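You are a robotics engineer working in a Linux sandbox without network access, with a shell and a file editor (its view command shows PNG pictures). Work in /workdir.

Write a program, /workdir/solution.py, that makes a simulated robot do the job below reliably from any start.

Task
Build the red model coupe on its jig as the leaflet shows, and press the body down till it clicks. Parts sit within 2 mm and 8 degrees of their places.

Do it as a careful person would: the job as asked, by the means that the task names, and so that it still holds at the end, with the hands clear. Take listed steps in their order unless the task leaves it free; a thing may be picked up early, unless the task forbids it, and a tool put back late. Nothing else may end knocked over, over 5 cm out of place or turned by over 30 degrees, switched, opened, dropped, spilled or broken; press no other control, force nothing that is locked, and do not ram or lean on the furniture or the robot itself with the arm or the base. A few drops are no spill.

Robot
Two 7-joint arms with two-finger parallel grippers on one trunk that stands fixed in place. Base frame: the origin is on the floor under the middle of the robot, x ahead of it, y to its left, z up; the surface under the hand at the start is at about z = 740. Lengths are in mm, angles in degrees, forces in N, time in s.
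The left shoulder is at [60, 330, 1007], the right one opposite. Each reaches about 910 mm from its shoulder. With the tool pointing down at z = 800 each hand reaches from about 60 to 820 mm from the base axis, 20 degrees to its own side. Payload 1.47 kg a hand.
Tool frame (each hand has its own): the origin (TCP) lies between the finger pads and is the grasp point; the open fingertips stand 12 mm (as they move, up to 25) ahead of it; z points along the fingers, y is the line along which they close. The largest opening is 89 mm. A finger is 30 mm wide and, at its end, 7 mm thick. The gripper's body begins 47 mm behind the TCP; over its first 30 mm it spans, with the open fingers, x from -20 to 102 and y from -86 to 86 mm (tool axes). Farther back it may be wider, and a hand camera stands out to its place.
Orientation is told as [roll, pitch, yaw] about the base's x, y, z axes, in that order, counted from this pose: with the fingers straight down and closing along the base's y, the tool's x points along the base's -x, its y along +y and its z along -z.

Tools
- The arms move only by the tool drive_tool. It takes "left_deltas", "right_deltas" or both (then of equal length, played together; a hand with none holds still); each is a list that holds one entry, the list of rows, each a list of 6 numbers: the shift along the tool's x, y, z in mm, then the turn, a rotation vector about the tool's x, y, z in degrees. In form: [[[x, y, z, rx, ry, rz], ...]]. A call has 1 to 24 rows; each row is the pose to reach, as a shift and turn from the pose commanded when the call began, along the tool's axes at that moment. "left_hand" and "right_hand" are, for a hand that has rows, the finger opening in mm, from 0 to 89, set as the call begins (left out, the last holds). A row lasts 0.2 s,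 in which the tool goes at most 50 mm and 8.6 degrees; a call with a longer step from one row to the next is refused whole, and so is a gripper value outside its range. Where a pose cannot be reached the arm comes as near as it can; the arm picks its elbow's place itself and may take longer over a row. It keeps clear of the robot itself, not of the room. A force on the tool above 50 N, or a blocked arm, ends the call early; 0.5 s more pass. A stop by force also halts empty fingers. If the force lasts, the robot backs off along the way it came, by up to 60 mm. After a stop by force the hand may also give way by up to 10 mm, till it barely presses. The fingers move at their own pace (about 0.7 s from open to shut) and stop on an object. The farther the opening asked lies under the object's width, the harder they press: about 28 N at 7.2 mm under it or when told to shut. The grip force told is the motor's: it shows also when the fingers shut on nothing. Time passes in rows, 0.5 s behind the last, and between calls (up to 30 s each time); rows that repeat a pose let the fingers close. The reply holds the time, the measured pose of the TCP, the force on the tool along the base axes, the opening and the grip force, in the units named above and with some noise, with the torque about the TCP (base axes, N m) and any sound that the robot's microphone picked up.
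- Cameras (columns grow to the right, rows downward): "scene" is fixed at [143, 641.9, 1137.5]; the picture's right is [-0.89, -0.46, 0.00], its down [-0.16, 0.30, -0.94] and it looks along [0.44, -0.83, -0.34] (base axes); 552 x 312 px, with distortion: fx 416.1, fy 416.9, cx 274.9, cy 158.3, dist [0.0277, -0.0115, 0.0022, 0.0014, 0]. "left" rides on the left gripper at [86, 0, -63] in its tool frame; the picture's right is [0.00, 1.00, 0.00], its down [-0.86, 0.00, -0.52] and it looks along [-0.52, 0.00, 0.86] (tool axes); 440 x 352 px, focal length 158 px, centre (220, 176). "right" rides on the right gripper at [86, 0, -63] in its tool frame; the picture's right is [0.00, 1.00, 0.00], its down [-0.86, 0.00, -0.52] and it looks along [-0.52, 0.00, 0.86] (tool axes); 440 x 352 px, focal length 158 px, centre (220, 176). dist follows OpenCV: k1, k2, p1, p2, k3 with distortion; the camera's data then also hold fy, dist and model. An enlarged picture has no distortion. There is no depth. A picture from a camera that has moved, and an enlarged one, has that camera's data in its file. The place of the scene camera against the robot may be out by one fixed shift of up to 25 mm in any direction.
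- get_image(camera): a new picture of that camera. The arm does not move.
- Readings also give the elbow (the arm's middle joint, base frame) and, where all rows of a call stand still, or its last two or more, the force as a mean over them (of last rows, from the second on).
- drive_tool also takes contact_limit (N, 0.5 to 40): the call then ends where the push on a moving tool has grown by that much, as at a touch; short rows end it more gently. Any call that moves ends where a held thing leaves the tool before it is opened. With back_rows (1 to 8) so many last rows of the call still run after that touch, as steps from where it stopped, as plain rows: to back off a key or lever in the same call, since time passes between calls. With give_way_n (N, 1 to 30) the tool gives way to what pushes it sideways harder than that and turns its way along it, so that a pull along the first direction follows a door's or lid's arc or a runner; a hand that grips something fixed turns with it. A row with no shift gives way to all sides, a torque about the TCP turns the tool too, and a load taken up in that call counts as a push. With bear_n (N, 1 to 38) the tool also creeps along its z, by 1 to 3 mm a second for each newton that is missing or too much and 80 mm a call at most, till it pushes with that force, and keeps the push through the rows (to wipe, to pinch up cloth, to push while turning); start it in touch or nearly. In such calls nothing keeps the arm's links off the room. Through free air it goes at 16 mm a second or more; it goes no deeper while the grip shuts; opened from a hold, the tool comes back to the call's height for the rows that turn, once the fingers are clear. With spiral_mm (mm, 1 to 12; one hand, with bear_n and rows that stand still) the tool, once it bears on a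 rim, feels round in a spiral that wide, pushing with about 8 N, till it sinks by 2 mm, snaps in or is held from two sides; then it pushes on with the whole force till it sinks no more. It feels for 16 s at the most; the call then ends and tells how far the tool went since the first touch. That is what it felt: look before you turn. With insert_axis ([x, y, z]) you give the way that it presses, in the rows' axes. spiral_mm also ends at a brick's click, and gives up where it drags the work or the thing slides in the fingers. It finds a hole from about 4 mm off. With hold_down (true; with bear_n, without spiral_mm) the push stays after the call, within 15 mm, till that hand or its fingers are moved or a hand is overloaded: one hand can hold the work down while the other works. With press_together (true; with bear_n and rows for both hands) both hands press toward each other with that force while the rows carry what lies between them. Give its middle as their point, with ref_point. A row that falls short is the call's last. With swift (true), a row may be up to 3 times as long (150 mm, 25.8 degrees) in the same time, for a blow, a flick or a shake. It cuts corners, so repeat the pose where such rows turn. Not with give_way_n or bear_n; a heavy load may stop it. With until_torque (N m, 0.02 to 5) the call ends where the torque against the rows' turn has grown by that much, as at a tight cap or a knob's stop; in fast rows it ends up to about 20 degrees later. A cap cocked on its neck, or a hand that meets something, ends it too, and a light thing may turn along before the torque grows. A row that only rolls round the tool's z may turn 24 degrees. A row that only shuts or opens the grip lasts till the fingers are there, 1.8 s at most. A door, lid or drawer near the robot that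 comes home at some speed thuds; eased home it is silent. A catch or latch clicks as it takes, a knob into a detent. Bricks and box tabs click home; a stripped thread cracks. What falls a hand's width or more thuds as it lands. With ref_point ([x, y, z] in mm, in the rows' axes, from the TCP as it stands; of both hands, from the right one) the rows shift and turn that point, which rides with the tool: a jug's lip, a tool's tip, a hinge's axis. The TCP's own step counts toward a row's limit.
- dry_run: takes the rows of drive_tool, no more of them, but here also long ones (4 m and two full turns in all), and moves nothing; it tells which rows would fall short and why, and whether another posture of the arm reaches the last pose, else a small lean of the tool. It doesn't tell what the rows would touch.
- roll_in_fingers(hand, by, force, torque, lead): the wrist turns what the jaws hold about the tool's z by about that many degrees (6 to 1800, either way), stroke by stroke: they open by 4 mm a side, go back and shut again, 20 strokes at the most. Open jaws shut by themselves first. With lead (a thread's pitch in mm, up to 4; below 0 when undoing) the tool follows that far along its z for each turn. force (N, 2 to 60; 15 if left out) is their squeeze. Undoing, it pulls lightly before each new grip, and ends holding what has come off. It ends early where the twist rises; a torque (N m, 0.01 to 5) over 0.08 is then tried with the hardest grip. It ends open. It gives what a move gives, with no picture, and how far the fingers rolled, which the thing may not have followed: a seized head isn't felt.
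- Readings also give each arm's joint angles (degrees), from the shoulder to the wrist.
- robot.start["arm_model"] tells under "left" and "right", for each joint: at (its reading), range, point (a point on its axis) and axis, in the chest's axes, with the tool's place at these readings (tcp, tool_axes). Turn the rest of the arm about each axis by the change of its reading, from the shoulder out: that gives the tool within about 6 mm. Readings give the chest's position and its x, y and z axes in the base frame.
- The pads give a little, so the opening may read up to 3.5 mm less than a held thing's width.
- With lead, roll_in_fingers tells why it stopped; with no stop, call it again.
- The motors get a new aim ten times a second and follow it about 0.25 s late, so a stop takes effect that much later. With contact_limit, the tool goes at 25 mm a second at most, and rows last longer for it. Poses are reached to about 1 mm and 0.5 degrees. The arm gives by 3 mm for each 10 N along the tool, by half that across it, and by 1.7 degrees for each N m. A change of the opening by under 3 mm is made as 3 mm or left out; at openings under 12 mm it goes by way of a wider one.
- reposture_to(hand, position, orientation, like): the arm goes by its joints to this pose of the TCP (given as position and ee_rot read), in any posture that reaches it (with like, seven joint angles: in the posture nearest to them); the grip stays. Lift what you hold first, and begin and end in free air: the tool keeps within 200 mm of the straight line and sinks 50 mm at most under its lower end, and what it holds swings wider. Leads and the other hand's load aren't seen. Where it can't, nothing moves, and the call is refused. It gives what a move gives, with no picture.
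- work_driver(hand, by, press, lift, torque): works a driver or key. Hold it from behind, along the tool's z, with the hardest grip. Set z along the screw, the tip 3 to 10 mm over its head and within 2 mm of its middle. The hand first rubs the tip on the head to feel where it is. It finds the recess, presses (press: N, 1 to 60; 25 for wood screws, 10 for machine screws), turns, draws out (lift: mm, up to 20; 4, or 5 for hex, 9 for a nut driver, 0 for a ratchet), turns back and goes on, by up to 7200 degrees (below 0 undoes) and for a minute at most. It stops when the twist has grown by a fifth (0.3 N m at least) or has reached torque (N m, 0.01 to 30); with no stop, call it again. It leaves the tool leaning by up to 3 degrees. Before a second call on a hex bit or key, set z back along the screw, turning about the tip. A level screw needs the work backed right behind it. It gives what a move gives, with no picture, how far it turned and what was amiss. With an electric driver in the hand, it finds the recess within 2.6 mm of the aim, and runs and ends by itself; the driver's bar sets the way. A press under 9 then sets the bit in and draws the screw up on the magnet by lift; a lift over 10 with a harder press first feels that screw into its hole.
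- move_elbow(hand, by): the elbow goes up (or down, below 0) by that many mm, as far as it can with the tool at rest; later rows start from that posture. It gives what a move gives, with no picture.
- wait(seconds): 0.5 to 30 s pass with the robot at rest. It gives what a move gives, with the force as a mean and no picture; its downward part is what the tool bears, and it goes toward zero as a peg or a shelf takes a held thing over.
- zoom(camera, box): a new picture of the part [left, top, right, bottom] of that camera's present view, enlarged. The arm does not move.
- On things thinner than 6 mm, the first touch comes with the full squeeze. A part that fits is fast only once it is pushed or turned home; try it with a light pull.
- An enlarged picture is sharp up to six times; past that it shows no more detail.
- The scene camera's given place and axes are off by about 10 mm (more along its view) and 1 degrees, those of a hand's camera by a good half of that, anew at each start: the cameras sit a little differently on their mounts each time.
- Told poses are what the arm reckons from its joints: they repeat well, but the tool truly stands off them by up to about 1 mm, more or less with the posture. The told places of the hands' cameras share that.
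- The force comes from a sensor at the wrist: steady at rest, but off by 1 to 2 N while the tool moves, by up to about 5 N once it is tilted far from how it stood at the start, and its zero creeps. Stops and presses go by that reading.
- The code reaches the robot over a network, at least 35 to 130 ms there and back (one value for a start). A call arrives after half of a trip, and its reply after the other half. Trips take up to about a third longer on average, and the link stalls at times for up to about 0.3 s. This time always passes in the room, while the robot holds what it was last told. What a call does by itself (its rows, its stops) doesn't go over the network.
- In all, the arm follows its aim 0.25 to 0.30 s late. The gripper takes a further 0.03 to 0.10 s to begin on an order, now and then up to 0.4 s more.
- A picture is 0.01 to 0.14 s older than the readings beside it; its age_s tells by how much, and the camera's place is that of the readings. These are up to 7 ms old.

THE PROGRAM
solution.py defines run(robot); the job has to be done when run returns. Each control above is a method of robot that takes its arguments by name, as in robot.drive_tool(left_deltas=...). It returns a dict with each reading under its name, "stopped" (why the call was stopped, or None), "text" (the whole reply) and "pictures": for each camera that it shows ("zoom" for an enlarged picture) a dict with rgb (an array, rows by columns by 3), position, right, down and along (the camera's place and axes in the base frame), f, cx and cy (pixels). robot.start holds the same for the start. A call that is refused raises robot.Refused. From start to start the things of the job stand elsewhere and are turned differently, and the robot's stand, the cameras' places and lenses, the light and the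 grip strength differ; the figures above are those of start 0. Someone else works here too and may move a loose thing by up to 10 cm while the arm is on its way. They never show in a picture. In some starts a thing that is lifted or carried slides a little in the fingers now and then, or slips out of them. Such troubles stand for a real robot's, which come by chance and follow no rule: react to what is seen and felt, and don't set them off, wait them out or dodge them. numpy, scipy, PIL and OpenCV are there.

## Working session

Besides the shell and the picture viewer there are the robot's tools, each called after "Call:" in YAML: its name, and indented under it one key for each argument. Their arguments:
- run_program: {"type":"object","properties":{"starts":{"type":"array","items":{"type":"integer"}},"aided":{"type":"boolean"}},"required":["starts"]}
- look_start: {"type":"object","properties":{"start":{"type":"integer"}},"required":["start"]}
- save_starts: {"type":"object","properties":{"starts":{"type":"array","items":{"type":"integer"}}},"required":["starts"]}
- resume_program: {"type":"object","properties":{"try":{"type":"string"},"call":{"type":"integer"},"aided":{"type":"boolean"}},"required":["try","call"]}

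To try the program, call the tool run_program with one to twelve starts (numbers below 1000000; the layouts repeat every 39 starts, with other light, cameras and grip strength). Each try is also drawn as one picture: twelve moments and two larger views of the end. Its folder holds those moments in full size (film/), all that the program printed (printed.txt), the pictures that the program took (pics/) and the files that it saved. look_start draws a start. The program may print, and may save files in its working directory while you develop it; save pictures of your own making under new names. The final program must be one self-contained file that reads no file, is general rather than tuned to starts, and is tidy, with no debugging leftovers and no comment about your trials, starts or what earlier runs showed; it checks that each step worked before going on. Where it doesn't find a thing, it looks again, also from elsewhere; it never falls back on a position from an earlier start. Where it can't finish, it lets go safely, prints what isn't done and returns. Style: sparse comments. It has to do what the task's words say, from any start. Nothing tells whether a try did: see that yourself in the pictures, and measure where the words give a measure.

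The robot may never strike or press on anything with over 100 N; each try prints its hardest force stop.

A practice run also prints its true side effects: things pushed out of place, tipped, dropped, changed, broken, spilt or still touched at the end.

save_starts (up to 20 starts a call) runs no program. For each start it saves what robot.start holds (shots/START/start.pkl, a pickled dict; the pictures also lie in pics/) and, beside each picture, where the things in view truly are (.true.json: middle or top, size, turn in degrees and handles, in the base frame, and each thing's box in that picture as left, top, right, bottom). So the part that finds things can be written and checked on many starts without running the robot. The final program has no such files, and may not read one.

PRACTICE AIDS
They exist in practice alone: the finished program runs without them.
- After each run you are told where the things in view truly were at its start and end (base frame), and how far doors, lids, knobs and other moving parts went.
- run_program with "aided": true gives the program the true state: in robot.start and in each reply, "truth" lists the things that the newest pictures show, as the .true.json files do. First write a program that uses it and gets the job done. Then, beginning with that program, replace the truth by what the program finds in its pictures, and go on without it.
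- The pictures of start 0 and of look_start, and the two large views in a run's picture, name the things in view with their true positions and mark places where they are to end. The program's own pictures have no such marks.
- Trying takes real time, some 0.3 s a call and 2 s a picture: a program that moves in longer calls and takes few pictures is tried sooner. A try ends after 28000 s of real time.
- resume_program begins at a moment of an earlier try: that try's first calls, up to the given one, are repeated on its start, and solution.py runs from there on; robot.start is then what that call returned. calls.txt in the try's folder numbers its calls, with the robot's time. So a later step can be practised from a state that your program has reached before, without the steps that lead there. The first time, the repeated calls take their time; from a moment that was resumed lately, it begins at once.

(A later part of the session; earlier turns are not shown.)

View /workdir/dev/v.png

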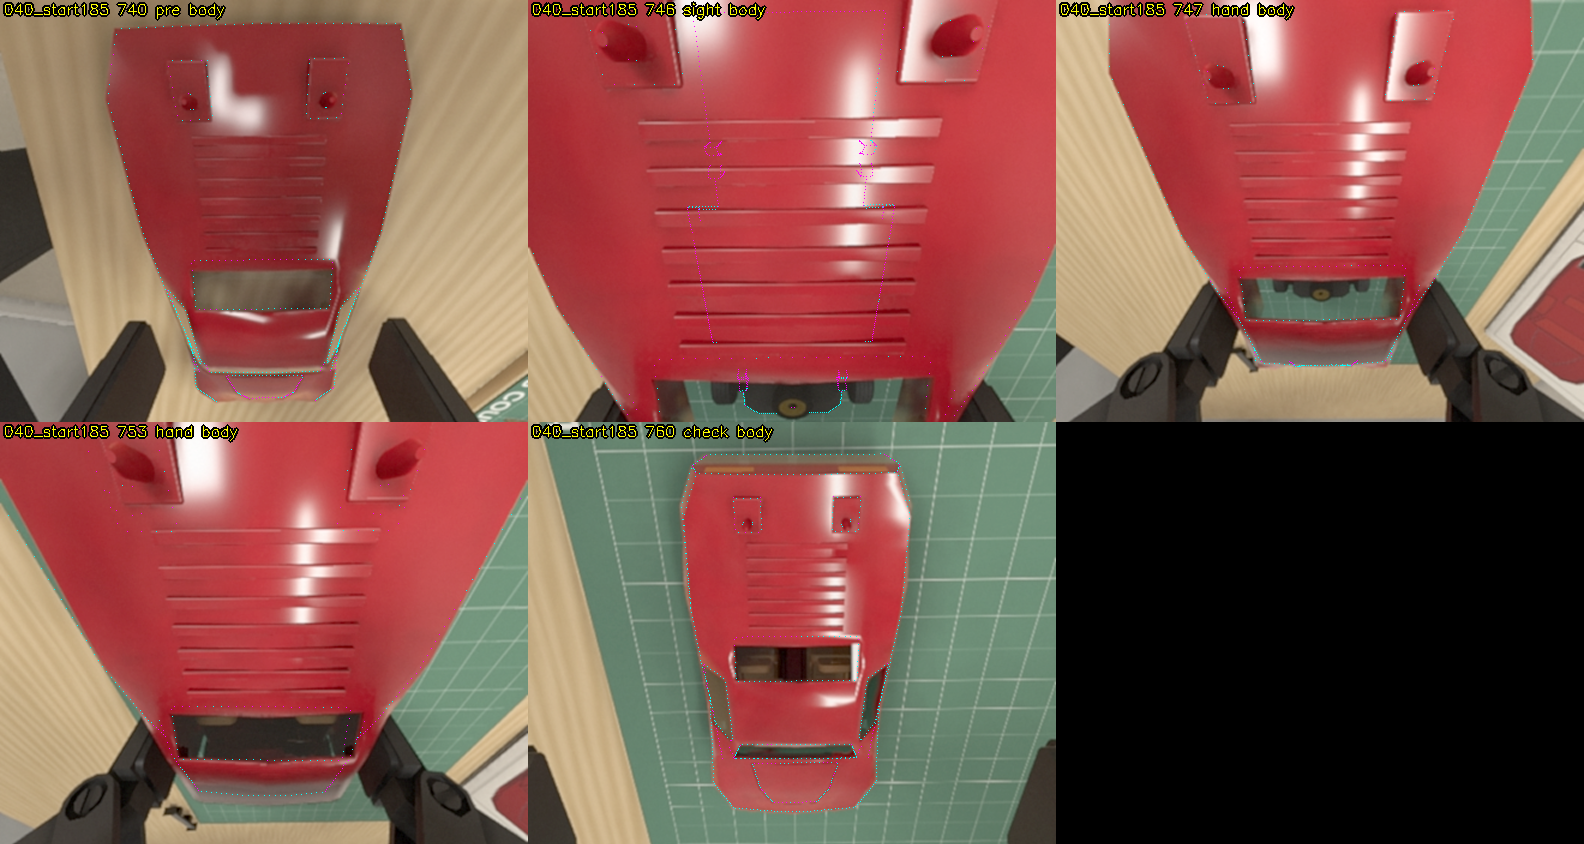

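```bash
cd /workdir; wc -l src/*.py; cat src/k_build.py
```

```text
   181 src/a_geom.py
   198 src/b_shapes.py
   271 src/c_fit.py
   225 src/d_arm.py
   113 src/d_table.py
   121 src/e_cal.py
   110 src/f_kit.py
   206 src/g_find.py
   140 src/h_plan.py
   173 src/i_bench.py
   185 src/j_hands.py
   283 src/k_build.py
  2206 total
from j_hands import *  #DEV

# ---------------------------------------------------------------- building

ROOF = (0, 0, 40.6)  # on the body, between its catches
HARDEST_PRESS = 42.0  # N
SPIRAL = np.array([apply(turn(z=450 * radius), [radius, 0, 0])[:2] for radius in 0.4 * np.sqrt(np.arange(1, 33))])


def leeway(kind):
    """How far over its place a part may stand once it is put there; the body rests on its catches."""
    return 2.8 if kind is BODY else 1.5


def in_place(kind, miss):
    return norm(miss[:2]) < 1.9 and abs(miss[2]) < leeway(kind) and norm(miss[3:]) < 6


def rides_on(part, base):
    places = [base.pose @ shift(*step.place) for step in STEPS if step.kind is part.kind and step.base is base.kind]
    return any(norm(misplacement(part.kind, part.pose, place)[:3]) < 10 for place in places)


class Builder(Hands):
    def __init__(self, robot):
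        super().__init__(robot)
        self.refusal = robot.Refused
        self.clicked = False

    def steps_left(self):
        return [step for step in STEPS if not any(part.step == step for part in self.table.parts)]

    def base(self, step):
        """The shape and the pose of what the step's part goes on."""
        return next(((part.shape, part.pose) for part in self.table.parts if part.step and part.kind is step.base), (PAN, self.table.jig))

    def goal(self, step):
        return self.base(step)[1] @ shift(*step.place)

    def candidates(self, kind):
        """What may be a part of this kind: where it was last seen, on the car, and anywhere on the table."""
        table, ruled_out = self.table, []
        last_seen = next((part.middle for part in table.loose(kind)), np.zeros(3))
        yield from table.loose(kind)[:1]
        for surveys in range(3):
            if surveys == (0 if table.near_car(last_seen) else 1):
                yield from self.rummage(kind, last_seen)
            views = self.survey([step.kind for step in self.steps_left()], ruled_out)
            for _ in range(3):
                for part in table.loose(kind):
                    ruled_out.append((kind, part.middle))
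                    yield part
                table.parts += [Part(*found) for found in find_parts([kind], views, table.jig, ruled_out)]

    def locate(self, kind):
        for part in self.candidates(kind):
            if self.confirm(part):
                return part
        raise Stuck(f"no {kind.name} was found")

    def sight(self, arm, step):
        """Trues the arm's readings against what the part goes on, close by its place."""
        (shape, pose), goal = self.base(step), self.goal(step)
        near = shape.points[norm(shape.points - step.place, axis=1) < step.kind.shape.radius + 35]
        view = self.table.hiding(arm.look(apply(pose, near), 4), shape, pose)
        seen = best_fit(shape, [view], [shift(z=z) @ pose for z in (0, -1, 1)], lattice(3, 0.5), (1, 1, 0.6, 0.01, 0.01, 0.1))
        got, due = edge_tally(shape, [view], seen)
        print("sight", (apply(seen, step.place) - goal[:3, 3]).round(1), round(got), round(got / due, 2))  #DEV
        note("sight", [view], self.hold.part, seen=seen, base=step.base and step.base.name)  #DEV
        if got > max(0.3 * due, 20):
            error, ray = apply(seen, step.place) - goal[:3, 3], unit(goal[:3, 3] - view.eye)
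            arm.offset = arm.offset - error + 0.6 * ray * error[2] / ray[2]  # one picture tells little of the height

    def headroom(self, part, goal):
        """How far over its goal the part is clear of what stands there."""
        low, high = part.shape.corners.min(0), part.shape.corners.max(0)
        points = np.vstack([apply(inv(goal) @ pose, shape.cloud) for shape, pose in self.table.things(part)])
        beneath = ((points > low - 2) & (points < high + 2))[:, :2].all(1)
        return max(points[beneath, 2].max(initial=low[2]) - low[2], 5)

    def feel_for_hole(self, arm, tool):
        """Slides the part, bearing lightly on what stopped it, along a spiral; gives the shift at which it sinks."""
        level, unloaded = (arm.pose - tool)[2, 3], arm.force
        for pair in SPIRAL.reshape(-1, 2, 2):
            if not arm.drive([shift(*aside, level - 1.3) @ tool for aside in pair[[0, 1, 1]]]) or norm((arm.force - unloaded)[:2]) > TOUCH:
                print("   feel held", level.round(1), pair[1].round(1), (arm.force - unloaded).round(1))  #DEV
                break
            if (arm.pose - tool)[2, 3] < level - 0.7:
                print("   feel sank", level.round(1), pair[1].round(1), (arm.pose - tool)[:3, 3].round(1))  #DEV
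                return (arm.pose - tool)[:2, 3]
        return None

    def lower(self, arm, tool, headroom):
        tool = shift(*0.25 * unit((arm.shoulder - tool[:3, 3])[:2])) @ tool  # a push bends the arm outward
        for height in (8, 5, 2):
            if not arm.move(shift(z=headroom + height) @ tool, stride=4, contact_limit=TOUCH):
                return
            arm.arrive()
        for _ in range(3):
            arm.move(shift(z=-0.3) @ tool, stride=1, contact_limit=0.75 * TOUCH)
            height, kind = (arm.pose - tool)[2, 3], self.hold.part.kind
            caught = height > leeway(kind) and not self.hold.lost and not (kind is AXLE and height > 8)  # a tyre would tip the pan
            aside = self.feel_for_hole(arm, tool) if caught else None
            if aside is None:
                return
            tool = shift(*aside) @ tool

    def fit(self, plan, step):
        """Lowers the held part into its place and lets go; tells whether that worked from this grip."""
        hold = self.hold
        arm, part = hold.arm, hold.part
        headroom = self.headroom(part, plan.goal)
        offsets = iter((0, 1.2, -1.2, 0))  # toward the camera, the way in which its pictures tell least
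        for _ in range(4):
            cost, tool = plan.fitting(arm, hold.held, hold.width)
            if cost > REGRIP_COST + 1 and cost >= plan.setting_down(arm, hold.held, hold.width, self.free_spot(part))[0]:
                return False
            if not close(arm.pose, shift(z=headroom + 9) @ tool, 8, 10):
                try:
                    self.go(arm, shift(z=headroom + 9) @ tool)
                except OutOfReach:
                    continue
            hold.set(hold.held)
            self.sight(arm, step)
            self.look_in_hand()
            now, tool = plan.fitting(arm, hold.held, hold.width)
            if now > cost + 3 or not close(arm.pose, shift(z=headroom + 9) @ tool, 20, 20):
                continue
            self.lower(arm, shift(*next(offsets) * unit(tool[:2, 0])) @ tool, headroom)
            self.look_in_hand()
            miss = misplacement(part.kind, part.pose, plan.goal)
            print("miss", round(now, 1), miss.round(1), arm.force)  #DEV
            if norm(miss[:2]) < 2.8 and miss[2] < leeway(part.kind) and norm(miss[3:]) < 6:
                self.release()
                return True
            arm.move(shift(z=headroom + 9) @ tool, stride=4)
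        return False

    def sits(self, part, step, views):
        """Whether the views show the part in its place."""
        shape, pose = self.base(step)
        seen = refine(shape, [self.table.hiding(view, shape, pose) for view in views], pose, (1.2, 0.8, 0.5), (0.3, 0.3, 0.3, 0.01, 0.01, 0.05))
        goal = seen @ shift(*step.place)
        views = [self.table.hiding(view, part.shape, part.pose) for view in views]
        fit = best_fit(part.shape, views, [goal, part.pose], lattice(3, 0.5, (-1, 0, 1, 2, 4)), (2, 2, 2, 4, 4, 4))
        miss, support = misplacement(part.kind, fit, goal), edge_support(part.shape, views, fit)
        print("check", part.kind.name[:5], miss.round(1), support.round(2), "base", (seen - pose)[:3, 3].round(1))  #DEV
        was, part.pose = part.pose, fit; note("check", views, part); part.pose = was  #DEV
        if support < 0.6 * part.clarity or not in_place(part.kind, miss):
            return False
        part.pose = pose @ inv(seen) @ fit
        return True

    def check(self, part, step, arm=None):
        return any(self.sits(part, step, [self.look_at(eye, part, 16) for eye in self.tour(part, count, arm)]) for count in (2, 3))

    def askew(self, part, step):
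        """Whether the part would carry what goes on it too far from its place."""
        places = [other.place for other in STEPS if other.base is part.kind]
        return not self.clicked and any(norm((apply(part.pose, place) - apply(self.goal(step), place))[:2]) > 1.6 for place in places)

    def review(self):
        """Looks over the fitted parts that still show; one that was knocked out of place counts as loose again."""
        fitted = sorted((part for part in self.table.parts if part.step), key=lambda part: STEPS.index(part.step))
        for part in [part for part in fitted if part.kind is BODY] or fitted:
            if part.step and not self.check(part, part.step):
                was = part.pose, part.clarity
                found = self.examine(part)
                if in_place(part.kind, misplacement(part.kind, part.pose, self.goal(part.step))) or not found and part.clarity > 0.45:
                    part.pose, part.clarity = was
                    continue
                print(f"The {part.kind.name} is out of its place.")
                for other in [part] + [other for other in fitted if other.step and other.step.base is part.kind]:
                    other.step = None
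                self.table.prefer(part)

    def press(self, body):
        """Presses on the roof with shut fingers, harder and harder, till the body clicks."""
        for along in (0, 8, -10):
            if any("snap" in arm.heard or "click" in arm.heard for arm in self.arms):
                break
            roof = apply(body.pose @ shift(along), ROOF)
            options = [(arm, arm.eased(tool_pose(roof + UP * tip_reach(0), heading(body.pose[:3, 1]) + way), roof)) for arm in self.arms for way in (0, 180)]
            arm, tool = min(options, key=lambda option: option[0].strain(option[1]) + lean_of(option[1]) + norm(option[0].pose - option[1]) / 500)
            self.go(arm, shift(z=25) @ tool, 0)
            arm.move(shift(z=3) @ tool, stride=5, contact_limit=TOUCH)
            unloaded = arm.force
            for _ in range(30):
                push = arm.force - unloaded
                if "snap" in arm.heard or "click" in arm.heard or push[2] > HARDEST_PRESS or not arm.drive([shift(*0.3 * push[:2], -1.5) @ arm.aim] * 2):
                    break
            print("press", arm.side, push.round(1), arm.heard, (arm.pose - tool)[:3, 3].round(1))  #DEV
            arm.move(tool, shift(z=15) @ tool, stride=4)
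        self.clicked = any("snap" in arm.heard or "click" in arm.heard for arm in self.arms)

    def obstacle(self, plan, hindered):
        """A loose part, none of those hindered themselves, that lies where the plan's part or the fingers have to go."""
        pose, limit = (plan.goal, 3 if plan.direct.min() < 8 else 30) if any(plan.picks()) else (plan.part.pose, 90)
        cloud = apply(pose, plan.part.shape.cloud)
        gaps = {part: part.shape.distance(apply(inv(part.pose), cloud)).min() for part in self.table.parts
                if not part.step and part not in hindered and not rides_on(part, plan.part)}
        return min((part for part in gaps if gaps[part] < limit), key=gaps.get, default=None)

    def put_aside(self, part, hindered, wary):
        print("note obstacle", part.kind.name)  #DEV
        if not self.confirm(part):
            self.locate(part.kind)
            return
        plan = Plan(self.table, self.arms, part, part.kind.lying(np.eye(4), self.free_spot(part)))
        if obstacle := self.obstacle(plan, hindered + [part]):
            self.put_aside(obstacle, hindered + [part], wary)
        else:
            self.pick(plan, wary)
            self.set_down(plan)

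    def carry_out(self, step, wary):
        print("=====", step.kind.name)  #DEV
        if self.fallen:
            self.table.prefer(self.fallen)
            if self.fallen.kind is not step.kind:
                self.locate(self.fallen.kind)
            self.fallen = None
        part = self.locate(step.kind)
        miss = misplacement(part.kind, part.pose, self.goal(step))
        arm = None
        there = norm(miss[:3]) < 3.5 and self.check(part, step) or in_place(part.kind, miss)
        if not there or wary and self.askew(part, step):
            for other in self.arms:
                other.heard = ""
            plan = Plan(self.table, self.arms, part, self.goal(step))
            if obstacle := self.obstacle(plan, [part]):
                self.put_aside(obstacle, [part], wary)
                return
            square = self.pick(plan, wary)
            arm = self.hold.arm
            if not (square and self.fit(plan, step)):
                self.set_down(plan)
                return
            if not self.check(part, step, arm):
                self.review()
                raise Setback(f"the {part.kind.name} does not sit in its place")
            if wary and self.askew(part, step):
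                raise Setback(f"the {part.kind.name} sits askew")
        if part.kind is BODY:
            self.press(part)
            if not self.clicked:
                raise Stuck("the body does not click")
            self.check(part, step, arm)
        part.step = step
        if [left.kind for left in self.steps_left()[:1]] == [BODY]:
            self.review()

    def build(self):
        self.set_up()
        with suppress(Setback):
            self.take_stock()
        tries = dict.fromkeys(STEPS, 0)
        while self.steps_left():
            step = self.steps_left()[0]
            tries[step] += 1
            if tries[step] > 14:
                raise Stuck(f"the {step.kind.name} could not be fitted")
            try:
                self.carry_out(step, tries[step] % 3 != 0)
            except (Setback, self.refusal) as setback:
                print(f"Trying again: {setback}.")
                self.let_go()

    def clear_hands(self):
        self.let_go()
        for arm in sorted(self.arms, key=lambda arm: -arm.sign * arm.pose[1, 3]):
            with suppress(Setback):
                self.park(arm, 400, 300, 1130)


def run(robot):
    builder = Builder(robot)
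    try:
        builder.build()
        print("The coupe is built and its body has clicked home.")
    except (Stuck, Setback, robot.Refused) as trouble:
        print(f"Not done: {trouble}. Still to be fitted: {', '.join(step.kind.name for step in builder.steps_left())}.")
    builder.clear_hands()
```

```bash
cd /workdir; cat src/j_hands.py
```

```text
from i_bench import *  #DEV

# ---------------------------------------------------------------- handling a part

SQUEEZE = 8.0  # how far under a part's width the fingers are told to shut
TOUCH = 4.0  # N


class Hold:
    """A part between an arm's fingers."""

    def __init__(self, arm, part, held):
        self.arm, self.part, self.width = arm, part, arm.opening
        self.set(held)

    def set(self, held):
        self.held, self.part.pose = held, self.arm.pose @ held
        self.arm.load = apply(held, self.part.shape.corners)

    @property
    def lost(self):
        return self.arm.opening < max(self.width - 5, 1.5)


def misplacement(kind, pose, goal):
    """The shift of the middle along the goal's axes, and the turn, from the goal to the pose."""
    nearest = max(inv(goal) @ pose @ kind.symmetries, key=np.trace)
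    spin = untwist(nearest)[3:] * kind.turns_that_matter
    return np.r_[apply(nearest, kind.shape.middle) - kind.shape.middle, spin]


def fit_in_hand(part, view, expected):
    """The support and the pose of a part between the fingers; it may have slid and tipped, or sit askew."""
    tip = view.tool @ shift(z=tip_reach(view.opening) - 3)
    down = unit(np.cross(tip[:3, 1], np.cross(tip[:3, 1], UP)))
    slides = np.arange(-6, 11, 1.5)
    searches = ((1.05, slides, [0], range(-12, 13, 4), [0]), (3.15, (-3, 0, 3), range(-21, 22, 3), (-3, 0, 3), range(-4, 5, 2)),
                (1.05, slides, [0], range(-90, 91, 5), [0]))
    fits = []
    for reach, *ways in searches:
        guesses = [shift(*down * slid) @ tip @ turn(*spin) @ inv(tip) @ expected for slid, *spin in itertools.product(*ways)]
        pose = best_fit(part.shape, [view], guesses, lattice(reach, 0.35) @ tip[:3, :3].T, (0.1, 1, 3, 1, 2, 2), view.tool, expected)
        fits.append((edge_support(part.shape, [view], pose), pose))
        if fits[-1][0] > (0.75 if len(fits) == 1 else 0.9) * part.clarity:
            break
    return max(fits, key=lambda fit: fit[0])


class Hands(Bench):
    def __init__(self, robot):
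        super().__init__(robot)
        self.hold = None
        self.fallen = None  # the part that last slipped out of the fingers, till it is found again

    def approach(self, plan):
        for pick in itertools.islice(plan.picks(), 6):
            with suppress(OutOfReach):
                self.go(pick.arm, plan.part.pose @ pick.grip @ shift(z=-28), pick.opening)
                return pick
        raise Setback(f"no way was found to take the {plan.part.kind.name}")

    def pick(self, plan, wary):
        """Lifts the part; tells whether it is held squarely."""
        part = plan.part
        arm, grip, held, width, opening, square = self.approach(plan)
        view = self.look_at(arm, part, 8)
        seen = best_fit(part.shape, [view], [part.pose], lattice(2, 0.35), (1, 1, 0.02, 0.02, 0.02, 0.1))
        print("pre", (seen - part.pose)[:3, 3].round(1), edge_support(part.shape, [view], seen).round(2))  #DEV
        part.pose = seen
        note("pre", [view], part)  #DEV
        if edge_support(part.shape, [view], seen) < (0.7 if wary else 0.45) * part.clarity:
            raise Setback(f"the {part.kind.name} has moved")
        tool = seen @ grip
        if not (arm.move(tool @ shift(z=-16), stride=4, contact_limit=TOUCH) and arm.move(tool, stride=1.5, contact_limit=TOUCH)):
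            if not close(arm.pose, tool, 1.8, 2):
                arm.move(tool @ shift(z=-28), stride=10)
                part.failed_grips.append(tool)
                raise Setback(f"the fingers did not get down to the {part.kind.name}")
        arm.grip(width - SQUEEZE)
        astray = apply(inv(arm.pose) @ tool, 20 * UP) - 20 * UP
        print("grip", arm.opening, width, astray.round(1), arm.force)  #DEV
        self.hold = Hold(arm, part, shift(astray[0], 0, astray[2]) @ held)
        if abs(arm.opening - width) > (3 if square else 8) or self.hold.lost:
            self.release(opening - min(arm.opening, width))
            part.failed_grips.append(tool)
            raise Setback(f"the fingers missed the {part.kind.name}")
        aside = self.way_out(part, tool, width)
        if not arm.move(shift(*aside) @ tool, shift(*aside + 14 * UP) @ tool, stride=4, contact_limit=3 * TOUCH) and not self.hold.lost:
            if arm.reply["stopped"]:
                self.release()
                raise Setback(f"the {part.kind.name} did not come free")
        return square

    def way_out(self, part, tool, width):
        """The shift that frees the part from under whatever overhangs it."""
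        cloud = apply(part.pose, part.shape.skin[:200])
        things = [(shape, inv(pose)) for shape, pose in self.table.things(part) if shape is not BOARD]

        def rubbing(aside):
            way = np.vstack([np.linspace(0.5 * UP, aside, 5), aside * 0.85 + np.arange(3, 36, 3)[:, None] * UP])
            points = (cloud + way[:, None]).reshape(-1, 3)
            return sum((shape.distance(apply(into, points)) < 0).sum() for shape, into in things) + norm(aside)

        asides = [apply(turn(z=yaw), [distance, 0, 0.8]) for distance in (5, 10, 18, 30) for yaw in range(0, 360, 30)]
        room = self.table.room(np.array([shift(*aside) @ tool for aside in asides]), width, width, part)
        return min([np.zeros(3), *np.array(asides)[room > 1]], key=rubbing)

    def look_in_hand(self):
        hold = self.hold
        arm, part = hold.arm, hold.part
        shape = part.shape  #DEV
        hold.set(hold.held)
        view = self.look_at(arm, part, 9)
        support, pose = fit_in_hand(part, view, view.tool @ hold.held)
        print("hand", (apply(inv(view.tool) @ pose, shape.middle) - apply(hold.held, shape.middle)).round(1), untwist(inv(view.tool) @ pose @ inv(hold.held))[3:].round(1), support.round(2))  #DEV
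        edges = Edges(part.shape, view, part.pose, 0.6)
        if support > 0.3 and len(edges.index) > 0.42 * edges.expected:
            hold.set(inv(view.tool) @ pose)
        note("hand", [view], part)  #DEV
        if hold.lost:
            raise Setback(f"the {part.kind.name} slipped out of the fingers")

    def release(self, gap=RELEASE_GAP + 0.3):
        """Eases the push, opens till the fingers press on nothing, and draws back."""
        hold, self.hold = self.hold, None
        arm = hold.arm
        hold.set(hold.held)
        arm.load = np.zeros((0, 3))
        arm.move(shift(z=max((arm.pose - arm.aim)[2, 3], 0)) @ arm.aim)
        for opening in np.minimum(hold.width + gap + np.array([0, 3.3, 6.6]), WIDEST):
            arm.grip(opening)
            if arm.squeeze < 1 and abs(arm.opening - opening) < 1:
                break
            print("   still squeezing", opening, arm.opening, arm.squeeze)  #DEV
        arm.move(arm.aim @ shift(z=-22), stride=3, contact_limit=2 * TOUCH)

    def free_spot(self, part):
        """A level place, well clear of everything, where both arms can work."""
        table = self.table
        local = lattice(300, 15) + [0, 0, MAT_Z]
        beyond = beyond_board(local).max(1)
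        local[beyond > 0, 2] = TABLE_Z
        spots = apply(table.jig, local)
        cloud = np.vstack([apply(pose, shape.cloud[::5]) for shape, pose in table.things(part) if shape is not BOARD]
                          + [apply(table.jig, BOARD.cloud[BOARD.cloud[:, 2] > MAT_Z + 1])])
        room = np.minimum(cKDTree(cloud[:, :2]).query(spots[:, :2])[0], np.where(beyond > 0, beyond + 10, 30 - beyond))
        costs = 5 * np.maximum(part.shape.radius + 70 - room, 0) + norm(spots[:, :2] - (450, 0), axis=1)
        return spots[np.where(spots[:, 0] > 390, costs, np.inf).argmin()]

    def set_down(self, plan):
        hold = self.hold
        arm, spot = hold.arm, self.free_spot(hold.part)
        for _ in range(3):
            cost, tool = plan.setting_down(arm, hold.held, hold.width, spot)
            print("set down", round(cost, 1), spot.round(), lean_of(tool).round())  #DEV
            with suppress(OutOfReach):
                self.go(arm, shift(z=12) @ tool)
                rest = tool @ hold.held
                self.look_in_hand()
                if close(tool @ hold.held, rest, 12, 6):
                    break
        self.touch_down(spot[2])

    def touch_down(self, level):
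        arm, part, width = self.hold.arm, self.hold.part, self.hold.width
        lowest = np.vstack([apply(arm.aim, arm.load) + 1.5 * UP, apply(arm.aim, hand_corners(width, width + PICK_GAP)) - 0.5 * UP])[:, 2].min()
        rest = shift(z=level - lowest) @ arm.aim
        if lowest < level + 17 or arm.move(shift(z=13) @ rest, stride=5, contact_limit=TOUCH):
            arm.move(rest, stride=1, contact_limit=0.6 * TOUCH)
        self.release(PICK_GAP)
        part.pose = part.kind.toppled(part.pose)

    def let_go(self):
        """Leaves the hands empty after a setback."""
        hold = self.hold
        if hold and not hold.lost:
            spot = self.free_spot(hold.part)
            with suppress(Setback):
                self.go(hold.arm, shift(*spot + 30 * UP - apply(hold.arm.aim, hold.arm.load).min(0)) @ hold.arm.aim)
            if not hold.lost:
                self.touch_down(spot[2])
        if self.hold:
            print("LOST", hold.part.kind.name, apply(inv(self.table.jig) @ hold.arm.pose @ hold.held, hold.part.shape.middle).round())  #DEV
            self.fallen = hold.part
            self.release()
```

```bash
cd /workdir; cat src/i_bench.py src/d_table.py; cat dev/mkres.py; cat dev/build.py; cat dev/ed.py
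```

```text
from h_plan import *  #DEV

# ---------------------------------------------------------------- looking over the bench

# For one survey after another, from the board's middle and to either side: the camera's x and y, and the y that it looks at
STATIONS = [((10, 300, 190), (-130, 70, 190)),
            ((-20, 440, 380), (-160, 320, 190), (10, 90, 190)), ((-160, 440, 380), (10, 300, 190), (-130, 70, 190))]
LEAST_GAIN = 60  # of a part that is truly there, over three close views


def note(*_): pass  #DEV


class Bench:
    """Both arms and the table. One arm works while the other waits aside."""

    def __init__(self, robot):
        self.arms = [Arm(robot, side) for side in ("right", "left")]
        self.table = Table()
        self.stations = itertools.chain(STATIONS[:1], itertools.cycle(STATIONS[1:]))

    def park(self, arm, x=330, y=440, z=980):
        spot = tool_pose([x, y * arm.sign, z])
        spot = self.table.cleared(arm, tool_pose(spot[:3, 3], arm.bearing(spot) + np.clip(arm.wrist_turn(arm.pose), 70, 290)))
        if norm((arm.pose - spot)[:3, 3]) > 20:
            self.table.travel(arm, spot)

    def make_way(self, arm):
        self.park(self.arms[arm is self.arms[0]])

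    def go(self, arm, tool, opening=None):
        self.make_way(arm)
        self.table.travel(arm, tool, opening)

    def nearer_arm(self, point):
        return self.arms[int(point[1] > 0)]

    def set_up(self):
        """Finds the jig and trues both cameras on it."""
        table, waiting = self.table, self.arms[::-1]
        for veer, arm in itertools.product((0, 15, -12, 25), self.arms[::-1]):
            if arm not in waiting:
                continue
            try:
                self.make_way(arm)
                jig = calibrate(table, arm, find_jig(table, arm) if table.jig is None else table.jig, veer)
            except Setback as setback:
                print(f"Trying again: {setback}.")
                continue
            if table.jig is None:
                table.jig = jig
            arm.offset = (table.jig - jig)[:3, 3]
            waiting.remove(arm)
        if waiting:
            raise Stuck("the cameras do not make out the jig")

    def look_down(self, eye, patch, half):
        arm = self.nearer_arm(eye)
        self.go(arm, vantage(self.table, arm, eye, patch + lattice(half - 30, 40))[1], WIDEST)
        view = overview(arm, patch[:2] - half, patch[:2] + half, patch[2])
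        true_up(view, self.table.jig)
        map_paints(view, self.table.jig)
        return view

    def survey(self, wanted, ruled_out):
        """Finds the loose parts anew, from other places each time."""
        table = self.table
        middle = apply(table.jig, np.r_[BOARD_BOUNDS.mean(0), MAT_Z])
        stations = sorted((dy * side, aside * side, dx) for dx, dy, aside in next(self.stations) for side in SIDES)
        views = [self.look_down(middle + [dx, dy, 400], middle + [-40, aside, 5], 270) for dy, aside, dx in stations]
        if table.leaflet is None:
            table.leaflet = find_leaflet(views, table.jig)
        last_seen = [(part.kind, part.middle) for part in table.parts if not part.step]
        table.parts = [part for part in table.parts if part.step]
        for shape, pose in table.things():
            if shape is not BOARD:
                account_for(views, shape, pose)
        table.parts += [Part(kind, pose) for kind, pose in find_parts(wanted, views, table.jig, ruled_out, last_seen)]
        print("survey", *[p.kind.name[:4] + "%d,%d" % tuple(p.middle[:2]) for p in table.parts if not p.step])  #DEV
        return views

    def rummage(self, kind, last_seen):
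        """Yields what may be a part of this kind that has fallen onto the car or close by it."""
        table, shape = self.table, kind.shape
        middle = apply(table.jig, 10 * UP)
        views = [self.look_down(middle + [dx, dy, 250], middle, 170) for dx, dy in ((10, -90), (-90, 0), (10, 90))]
        for view, (other, pose) in itertools.product(views, table.things()):
            if other is not BOARD:
                discount(view, other, pose, kind.paint)
        spots = [spot for spot in likely_spots(kind, views, table.jig @ shift(z=25), 16 / shape.radius) if table.near_car(spot)]
        for spot in spots[:2] + sorted(spots[2:], key=lambda spot: norm((spot - last_seen)[:2]))[:16]:
            pose = max(fits_on_heap(kind, spot, views, table.things(), table.level), key=lambda fit: edge_gain(shape, views, fit))
            print("rummage", spot.round(), apply(pose, shape.middle).round(), round(edge_gain(shape, views, pose)), edge_support(shape, views, pose).round(2))  #DEV
            if edge_support(shape, views, pose) > 0.45:
                table.parts.append(Part(kind, pose))
                yield table.parts[-1]

    def viewpoints(self, arm, part):
        """Poses from which the camera sees the part close by, with the direction to the camera and a cost for each."""
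        lens, options = arm.lens, []
        points = apply(part.pose, part.shape.skin[:30])
        for azimuth, slant in itertools.product(range(0, 360, 30), (20, 40)):
            direction = apply(turn(z=azimuth) @ turn(y=-slant), UP)
            for distance, aside, pitch in itertools.product((125, 160, 220), (0, -50, 50, -90, 90), (0, 20, -15, 40)):
                tool = arm.viewpoint(part.middle + direction * (distance + part.shape.radius), azimuth + aside, pitch)
                lens.pose, lens.blockers = tool @ CAMERA, [(FINGER, pose) for pose in finger_poses(tool, WIDEST)]
                if arm.strain(tool) < 0.7 and self.table.admits(arm, tool) and lens.shows(points, 25).all():
                    lens.blockers = self.table.things(part)
                    options.append((tool, direction, distance / 400 + abs(aside) / 600 - lens.shows(points + 1.5 * UP).mean()))
                    break
        return options

    def look_at(self, arm, part, border):
        view = arm.look(apply(part.pose, part.shape.corners), border)
        return self.table.hiding(view, part.shape, part.pose)

    def tour(self, part, count, arm=None):
        """Takes a camera to places close by the part, in directions well apart; yields the arm at each."""
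        first = arm or self.nearer_arm(part.middle)
        taken = []
        for arm in sorted(self.arms, key=lambda other: other is not first):
            options = self.viewpoints(arm, part) if len(taken) < count else []
            while options and len(taken) < count:
                costs = [cost + abs(arm.wrist_turn(tool) - arm.wrist_turn(arm.pose)) / 1500 + direction[2]
                         + 3 * sum(np.exp(-angle(direction, other) / 25) for other in taken) for tool, direction, cost in options]
                tool, direction, _ = options.pop(int(np.argmin(costs)))
                with suppress(OutOfReach):
                    self.go(arm, tool, WIDEST)
                    taken.append(direction)
                    yield arm
        if not taken:
            raise OutOfReach(f"no camera gets near the {part.kind.name}")

    def examine(self, part):
        """Settles how the part lies; tells whether it is there at all, and not some other part in its stead."""
        table, kind, shape = self.table, part.kind, part.shape
        views = [self.look_at(arm, part, 14) for arm in self.tour(part, 3)]
        guesses = [search(shape, views, [part.pose @ twin], lattice(7, 0.7, (-2, 0, 2)), 0.5, 1)[0] for twin in [np.eye(4)] + kind.twins]
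        fits = close_fits(kind, guesses, part.middle, views, table.jig)
        if max(edge_gain(shape, views, pose) for pose in fits) < 2 * LEAST_GAIN:
            fits += fits_on_heap(kind, part.middle, views, table.things(part), table.level)
        scores = [edge_gain(shape, views, pose) * (1 + 0.05 * kind.upright(pose)) for pose in fits]
        part.pose = fits[int(np.argmax(scores))]
        if kind is SPARE:  # its faces look alike; if it has tipped off the board, its top faces outward
            part.pose = max(part.pose, part.pose @ kind.twins[0], key=lambda pose: pose[:3, 2] @ (part.middle - table.jig[:3, 3] + 500 * UP))
        part.clarity = edge_support(shape, views, part.pose)
        print("examine", kind.name, np.sort(np.round(scores).astype(int))[::-1][:5], part.clarity.round(2), part.middle.round(1), round(angle(part.pose[:3, 2], UP)))  #DEV
        note("examine", views, part)  #DEV
        if part.clarity < 0.4 or max(scores) < LEAST_GAIN:
            return False
        rivals = [other for other in SMALL_KINDS if other is not kind and max(scores) < 2.5 * LEAST_GAIN and not part.step]
        gains = [edge_gain(other.shape, views, pose) for other in rivals for pose in close_fits(other, [], part.middle, views, table.jig)
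                 if clash(shape, part.pose, other.shape, pose)]
        if rivals: print("rivals", np.sort(np.round(gains))[::-1][:4])  #DEV
        return max(gains, default=0) < 1.2 * max(scores)

    def confirm(self, part):
        """Examines the part, and forgets it if it isn't there."""
        with suppress(OutOfReach):
            if self.examine(part):
                return True
        self.table.parts.remove(part)
        return False

    def take_stock(self):
        """Makes sure of the smallest parts first: a wheel would shut in one that lay overlooked beside the pan."""
        ruled_out = []
        for _ in range(3):
            self.survey([step.kind for step in STEPS], ruled_out)
            spots = {part: part.middle for part in self.table.parts if part.kind in PLAINEST_FIRST[-1]}
            ruled_out += [(part.kind, spot) for part, spot in spots.items() if not self.confirm(part)]
            if len(self.table.parts) == len(STEPS):
                return
from d_arm import *  #DEV

# ---------------------------------------------------------------- what is on the table, and the ways round it

WORK_AREA = 600.0  # to either side of the jig; a wall may stand beyond


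class Part:
    def __init__(self, kind, pose):
        self.kind, self.shape, self.pose = kind, kind.shape, pose
        self.step = None  # that it was fitted in
        self.failed_grips = []
        self.clarity = 0.0  # how well its edges showed at the last close look

    @property
    def middle(self):
        return apply(self.pose, self.shape.middle)


class Table:
    def __init__(self):
        self.jig = self.leaflet = None
        self.parts = []

    @property
    def level(self):
        return TABLE_HEIGHT if self.jig is None else self.jig[2, 3] + TABLE_Z

    def loose(self, kind):
        return [part for part in self.parts[::-1] if part.kind is kind and not part.step]

    def prefer(self, part):
        """Makes it the first of the loose parts of its kind."""
        self.parts.sort(key=lambda other: other is part)

    def near_car(self, point):
        return (abs(apply(inv(self.jig), point)[:2]) < (125, 75)).all()

    def things(self, without=None):
        fixed = [(PAN, self.jig), (BOARD, self.jig), (LEAFLET, self.leaflet)]
        return [thing for thing in fixed if thing[1] is not None] + [(part.shape, part.pose) for part in self.parts if part is not without]

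    def hiding(self, view, shape, pose):
        """The view with the fingers and everything on the table in its way, but for this one thing."""
        view = copy.copy(view)
        view.blockers = view.blockers[:2] + [(other, shift(z=-1.0) @ at) for other, at in self.things() if other is not shape or at is not pose]
        return view

    def depth_in_leaflet(self, points, wider):
        x, y, z = np.moveaxis(apply(inv(self.leaflet), points), -1, 0)
        return np.minimum(x - z * LEAFLET_SLOPE, 2 * (LEAFLET_HALF_WIDTH + wider - abs(y)))

    def room(self, tools, narrow, wide, without=None):
        """How far the hand stays from everything in each of these poses, which lie near one another."""
        cloud = np.vstack([apply(pose, shape.cloud) for shape, pose in self.things(without)])
        boxes = hand_boxes(narrow, wide)
        corners = tools[:, None, :3, 3] + hand_corners(narrow, wide) @ tools[:, :3, :3].transpose(0, 2, 1)
        local = apply(inv(self.jig), corners)
        floor = np.minimum(local[..., 2] - TABLE_Z, np.maximum(beyond_board(local).max(2), local[..., 2] - MAT_Z))
        leaflet = -0.85 * self.depth_in_leaflet(corners, 0) - 2
        room = (np.minimum(floor, leaflet) - 6 * (hand_corners(narrow, wide)[:, 2] < -40)).min(1)
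        above = room > 0
        if above.any():
            distance = norm((cloud - tools[above, :3, 3].mean(0))[:, :2], axis=1)
            fingers = room_around(tools[above], boxes[:4], cloud[distance < wide / 2 + 65])
            palm = room_around(tools[above], boxes[4:], cloud[distance < 220][::4]) - 9
            room[above] = np.min([room[above], fingers, palm], axis=0)
        return room

    def cleared(self, arm, tool):
        """The pose raised over everything, kept near the board and drawn back from the leaflet."""
        corners = np.vstack([hand_corners(0, WIDEST), arm.load])
        tops = [apply(part.pose, part.shape.corners)[:, 2].max() for part in self.parts]
        tool = shift(z=max(max(tops + [self.level + 52]) + 10 - apply(tool, corners)[:, 2].min(), 0)) @ tool
        if self.jig is not None:
            along = apply(inv(self.jig) @ tool, corners)[:, 0]
            tool = shift(*(min(WORK_AREA - along.max(), 0) + max(-WORK_AREA - along.min(), 0)) * self.jig[:3, 0]) @ tool
        if self.leaflet is None:
            return tool
        depth = self.depth_in_leaflet(apply(tool, corners), 44).max() + 12
        return shift(*-max(depth, 0) * self.leaflet[:3, 0]) @ tool

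    def admits(self, arm, tool):
        return arm.strain(tool) < np.inf and close(tool, self.cleared(arm, tool), 0.5, 1)

    def untangle(self, arm):
        """As the arm works, its elbow drifts aside and its wrist may flip over; this undoes both in free air."""
        if arm.bend > 12 and abs(arm.joints[2]) < 28:
            return
        goal = shift(*0.04 * (arm.shoulder - arm.aim[:3, 3])[:2], 30) @ self.cleared(arm, arm.aim)
        arm.glide(goal)
        swing, roll = -arm.sign * arm.bearing(goal), arm.sign * (arm.wrist_turn(goal) - 180)
        if arm.bend > 12 and arm.reposture(goal, np.array([swing, 15, 0, arm.joints[3], 0, arm.bend, roll])) and arm.bend > 12:
            return
        for _ in range(14):  # with a load, only short steps are granted
            way = np.array([swing, 10, 0, 110, 0, 60, 0]) - arm.joints
            like = arm.joints + way * 22 / max(abs(way).max(), 22)
            goal = shift(z=20) @ self.cleared(arm, shift(z=-20) @ arm.tool_at(like))
            if not arm.reposture(goal, like) or arm.bend > 35 and abs(arm.joints[2]) < 25:
                return

    def travel(self, arm, goal, opening=None):
        """Goes up, across over everything, and down."""
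        for _ in range(2):
            self.untangle(arm)
            start, end = self.cleared(arm, arm.aim), self.cleared(arm, goal)
            if opening is not None and abs(opening - arm.opening) > 2 and not close(start, arm.aim, 3, 1):
                arm.glide(start)
            if arm.glide(start, *(self.cleared(arm, pose) for pose in arm.leg(start, end)), goal, opening=opening):
                return
            print("  travel fell short", untwist(inv(goal) @ arm.pose).round(1), arm.reply[f"{arm.side}_joint angles"], arm.stretch(goal).round(), arm.wrist_turn(goal).round(), lean_of(goal).round())  #DEV
        arm.barred.append(goal)
        raise OutOfReach(f"the {arm.side} arm did not get there")
"""mkres.py RUN CALL: writes dev/x_state.py with restore(robot) -> (bench, part) as of the last note at or before CALL"""
from replay import *
import base64,zlib
R=record(sys.argv[1]); n=[n for n in R['notes'] if n['call']<=int(sys.argv[2])][-1]
print(n['what'],n['kind'],n['call'])
blob=base64.b64encode(zlib.compress(pickle.dumps((R.get('first') or R['calls'][0][2],{k:v for k,v in n.items() if k!='views'})))).decode()
open('/workdir/dev/x_state.py','w').write(f'''import pickle,base64,zlib
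FIRST,_N=pickle.loads(zlib.decompress(base64.b64decode("{blob}")))
def restore(robot):
    now=robot.start; K={{k.name:k for k,*_ in STEPS}}
    robot.start=dict(FIRST,pictures={{k:dict(p,rgb=np.zeros((352,440,3),'u1')) for k,p in FIRST['pictures'].items()}})
    b=(globals().get('Builder') or Bench)(robot); t=b.table
    now=robot.wait(seconds=0.5)
    for a,(m,o,c) in zip(b.arms,_N['arms']): a.mount,a.offset,a.bias_terms=m,o,c; a.read(now); a.told_aim=a.told
    t.jig,t.leaflet=_N['jig'],_N['leaflet']
    for k,p,pl in _N['others']+[(_N['kind'],_N['pose'],None)]:
        t.parts.append(Part(K[k],p)); t.parts[-1].step=None if pl is None else STEPS[pl]
    return b,t.parts[-1]
''')
"""usage: build.py [--final] [extra.py ...]; joins src/*.py into solution.py. Lines ending in #DEV are dropped in the final build."""
import sys,glob,re
final='--final' in sys.argv
out=''
for f in sorted(glob.glob('/workdir/src/[a-z]_*.py'))+[a for a in sys.argv[1:] if a.endswith('.py')]:
    t=''
    for l in open(f):
        if re.match(r'from [a-z]_\w+ import',l): continue
        if final and l.rstrip().endswith('#DEV'): continue
        t+=l
    out+=t.strip('\n')+'\n\n\n'
open('/workdir/solution.py','w').write(out.rstrip('\n')+'\n')
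compile(out,'solution.py','exec')
def sub(f,a,b,n=1):
    p=f if f.startswith('/') else '/workdir/src/'+f; s=open(p).read()
    assert s.count(a)>=1,('missing',f,a[:70])
    assert n!=1 or s.count(a)==1,('many',f,a[:70])
    open(p,'w').write(s.replace(a,b))
def between(f,a,b,new):
    p='/workdir/src/'+f; s=open(p).read(); i=s.index(a); j=s.index(b,i) if b else len(s)
    open(p,'w').write(s[:i]+new+s[j:])
```

```bash
cd /workdir; grep -n "" runs/040_start185/log.txt | tail -75 | cut -c1-200
```

```text
207:[690] check silen [ 0.6 -0.2  0.2 -0.1 -0.5 -0.1] 0.63 base [-0.1 -0.1  0.3]
208:[697] check spare [ 0.5 -0.1  0.  -0.7 -0.9 -0. ] 0.71 base [-0.1 -0.2  0.2]
209:[701]   straight right [  22.   15.    0.   84.    0.   60. -128.] [  21.   34.    2.   85.   -1.   61. -127.] [634. -94. 877.] 0.0 None
210:[704] check tub [ 0.1 -0.2  0.   0.1 -0.  -0.2] 0.63 base [-0.1 -0.3  0.2]
211:[710] check seat [-0.6 -0.1 -0.5 -0.9 -0.3 -0.2] 0.6 base [ 0.  -0.1  0.2]
212:[712]   straight right [ 21.  15.   0.  75.   0.  57. 141.] [ 25.  40.  -7.  76.   5.  63. 138.] [ 667. -103.  866.] 0.0 None
213:[718] check seat [-0.5  0.  -0.1  0.4  0.2 -0.3] 0.57 base [-0.  0.  0.]
214:[724] check dashb [ 0.1 -0.1  0.3  0.3 -0.3 -0.8] 0.58 base [-0.  -0.1 -0.1]
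215:[724] ===== body
216:[735] examine body [ 254  252  250 -114 -138] 0.49 [404.6 154.9 759. ] 0
217:[735]   pick right cost 0.4 w80 lean 0 gap 6.0 True
218:[735]   pick right cost 0.4 w80 lean 0 gap 6.0 True
219:[740] pre [-0.9 -0.4  0. ] 0.52
220:[743] grip 78.8 79.6 [-0.4  0.2 -0. ] [ 0.6 -0.1 -0.7]
221:[746] sight [0. 0. 0.] 0 0.0
222:[747] hand [ 0.   0.2 -0.3] [ 0.1  0.4 -0.3] 0.56
223:[753] hand [ 0.2 -1.9 -2.9] [-0.8  4.   0.7] 0.32
224:[753] miss 0.0 [ 0.  -2.1  2.2  0.9  3.9 -0.9] [ 0.3 -0.1 -1.4]
225:[764] check body [-2.6 -0.   1.3 -0.  -0.4 -0.4] 0.57 base [-0. -0. -0.]
226:[766]   straight right [ 16.  15.   0.  81.   0.  64. 106.] [ 16.  30.  -0.  82.   0.  68. 106.] [ 654. -160.  929.] 0.0 None
227:[776] check body [-2.7  0.1  1.6 -0.1 -0.4 -0.2] 0.53 base [0. 0. 0.]
228:[778]   straight right [  23.   15.    0.   92.    0.   61. -157.] [  19.   23.    4.   93.   -2.   64. -156.] [ 597. -104.  928.] 0.0 None
229:[784] check wheel [ 0.2  0.5 -0.2  0.6 -0.  -0.1] 0.67 base [-0.  0. -0.]
230:[788]   straight right [11. 15.  0. 72.  0. 64. 71.] [ 9. 39.  1. 73. 19. 76. 63.] [ 658. -159.  898.] 20.0 None
231:[791] check wheel [-0.6 -0.2 -0.5  0.4  0.  -0.7] 0.51 base [ 0.1 -0.   0. ]
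232:[797] check engin [ 0. -0.  0.  0.  0. -0.] 0.0 base [0. 0. 0.]
233:[807] check engin [ 0.  0. -0.  0. -0.  0.] 0.0 base [-0.1 -0.  -0. ]
234:[815] examine engine [ 25  12  10  -2 -61] 0.42 [680.5 -46.1 785.9] 87
235:[815] The engine is out of its place.
236:[821] check silen [-0. -0.  0. -0. -0. -0.] 0.0 base [ 0.  0. -0.]
237:[830] check silen [ 0. -0.  0.  0.  0. -0.] 0.0 base [-0.  -0.2  0.1]
238:[837] examine silencer [ -6  -7 -10 -12 -13] 0.31 [678.9 -10.8 757.4] 90
239:[837] The silencer is out of its place.
240:[844] check spare [ 0.  0.  0.  0.  0. -0.] 0.0 base [0. 0. 0.]
241:[852] check spare [ 0.  0.  0.  0.  0. -0.] 0.0 base [0. 0. 0.]
242:[854]   straight right [ 18.  11.  -3. 120.  42.  21.  96.] [ 17.  11.  -2. 120.  42.  20.  97.] [ 642. -159.  941.] 36.0 None
243:[855]   straight right [ 16.  11.  -2. 117.  32.  29.  75.] [ 16.  11.  -1. 118.  32.  29.  75.] [ 626. -152.  939.] 30.0 None
244:[856]   straight right [ 14.  11.  -1. 115.  23.  38.  53.] [ 14.  10.   0. 116.  23.  38.  52.] [ 608. -158.  935.] 23.0 None
245:[857]   straight right [ 13.  10.   0. 113.  13.  47.  30.] [ 12.  10.   1. 113.  13.  47.  30.] [ 590. -179.  933.] 14.0 None
246:[865] examine spare wheel [ -3  -8  -8 -10 -16] 0.32 [ 674.9 -166.4  776.1] 93
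247:[865] The spare wheel is out of its place.
248:[871] check tub [ 0.  0.  0. -0. -0.  0.] 0.0 base [-0.1  0.   0.1]
249:[873]   straight right [  22.   15.    0.   84.    0.   59. -128.] [  21.   34.    2.   84.   -1.   62. -127.] [635. -94. 876.] 0.0 None
250:[880] check tub [0. 0. 0. 0. 0. 0.] 0.0 base [-0.1  0.  -0.3]
251:[882]   straight right [ 19.  15.   0.  81.   0.  58. 109.] [ 19.  35.  -1.  83.   1.  62. 108.] [ 656. -130.  877.] 0.0 None
252:[890] examine tub [ -67  -67  -85 -112 -114] 0.12 [677.7 -95.3 773.9] 172
253:[890] The tub is out of its place.
254:[890] Trying again: the body does not sit in its place.
255:[890] ===== engine
256:[892]   straight right [  22.   15.    0.   84.    0.   57. -128.] [  21.   34.    2.   84.   -1.   62. -127.] [635. -94. 877.] 0.0 None
257:[902] examine engine [33 32 28 24 17] 0.44 [681.6 -48.2 785.8] 90
258:[910]   straight right [ 16.  15.   0. 112.   0.  47.  16.] [  8.   7.   8. 112.  -7.  47.  20.] [ 601. -189.  974.] 15.0 None
259:[923] rummage [613.  23. 784.] [605.  31. 771.] -84 0.19
260:[923] rummage [611.   7. 784.] [602.  13. 775.] -94 0.2
261:[923] rummage [689. -49. 784.] [684. -50. 819.] -116 0.18
262:[923] rummage [663. -55. 784.] [666. -50. 813.] -95 0.22
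263:[923] rummage [697. -33. 784.] [699. -37. 813.] -157 0.14
264:[923] rummage [689. -69. 784.] [684. -68. 818.] -147 0.15
265:[923] rummage [703. -57. 784.] [705. -61. 831.] -126 0.15
266:[923] rummage [711. -41. 784.] [706. -47. 817.] -143 0.13
267:[923] rummage [663. -71. 784.] [660. -81. 826.] -98 0.22
268:[923] rummage [649. -47. 784.] [648. -57. 825.] -86 0.21
269:[923] rummage [649. -63. 784.] [659. -70. 832.] -162 0.13
270:[923] rummage [711. -23. 784.] [706. -29. 817.] -158 0.1
271:[923] rummage [703. -77. 784.] [705. -70. 823.] -108 0.17
272:[923] rummage [687. -85. 784.] [676. -88. 821.] -91 0.23
273:[923] rummage [717. -65. 784.] [707. -76. 815.] -91 0.19
274:[923] rummage [661.  -9. 784.] [670. -17. 820.] -124 0.19
275:[923] rummage [671. -87. 784.] [669. -86. 825.] -80 0.24
276:[923] rummage [727. -47. 784.] [716. -60. 814.] -100 0.18
277:[996] survey wing560,-371 sile591,74 dash721,-82 plen593,135 plen590,22
278:[1067] survey wing560,-372 sile591,74 plen593,135 plen593,162 dash722,-39
279:[1138] survey wing560,-371 sile591,74 dash721,-83 plen593,157 plen591,21
280:[1138] Not done: no engine was found. Still to be fitted: engine, plenum, plenum, silencer, spare wheel, tub, seat, seat, dashboard, body, wing.
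281:[1140] cpu 1710
```

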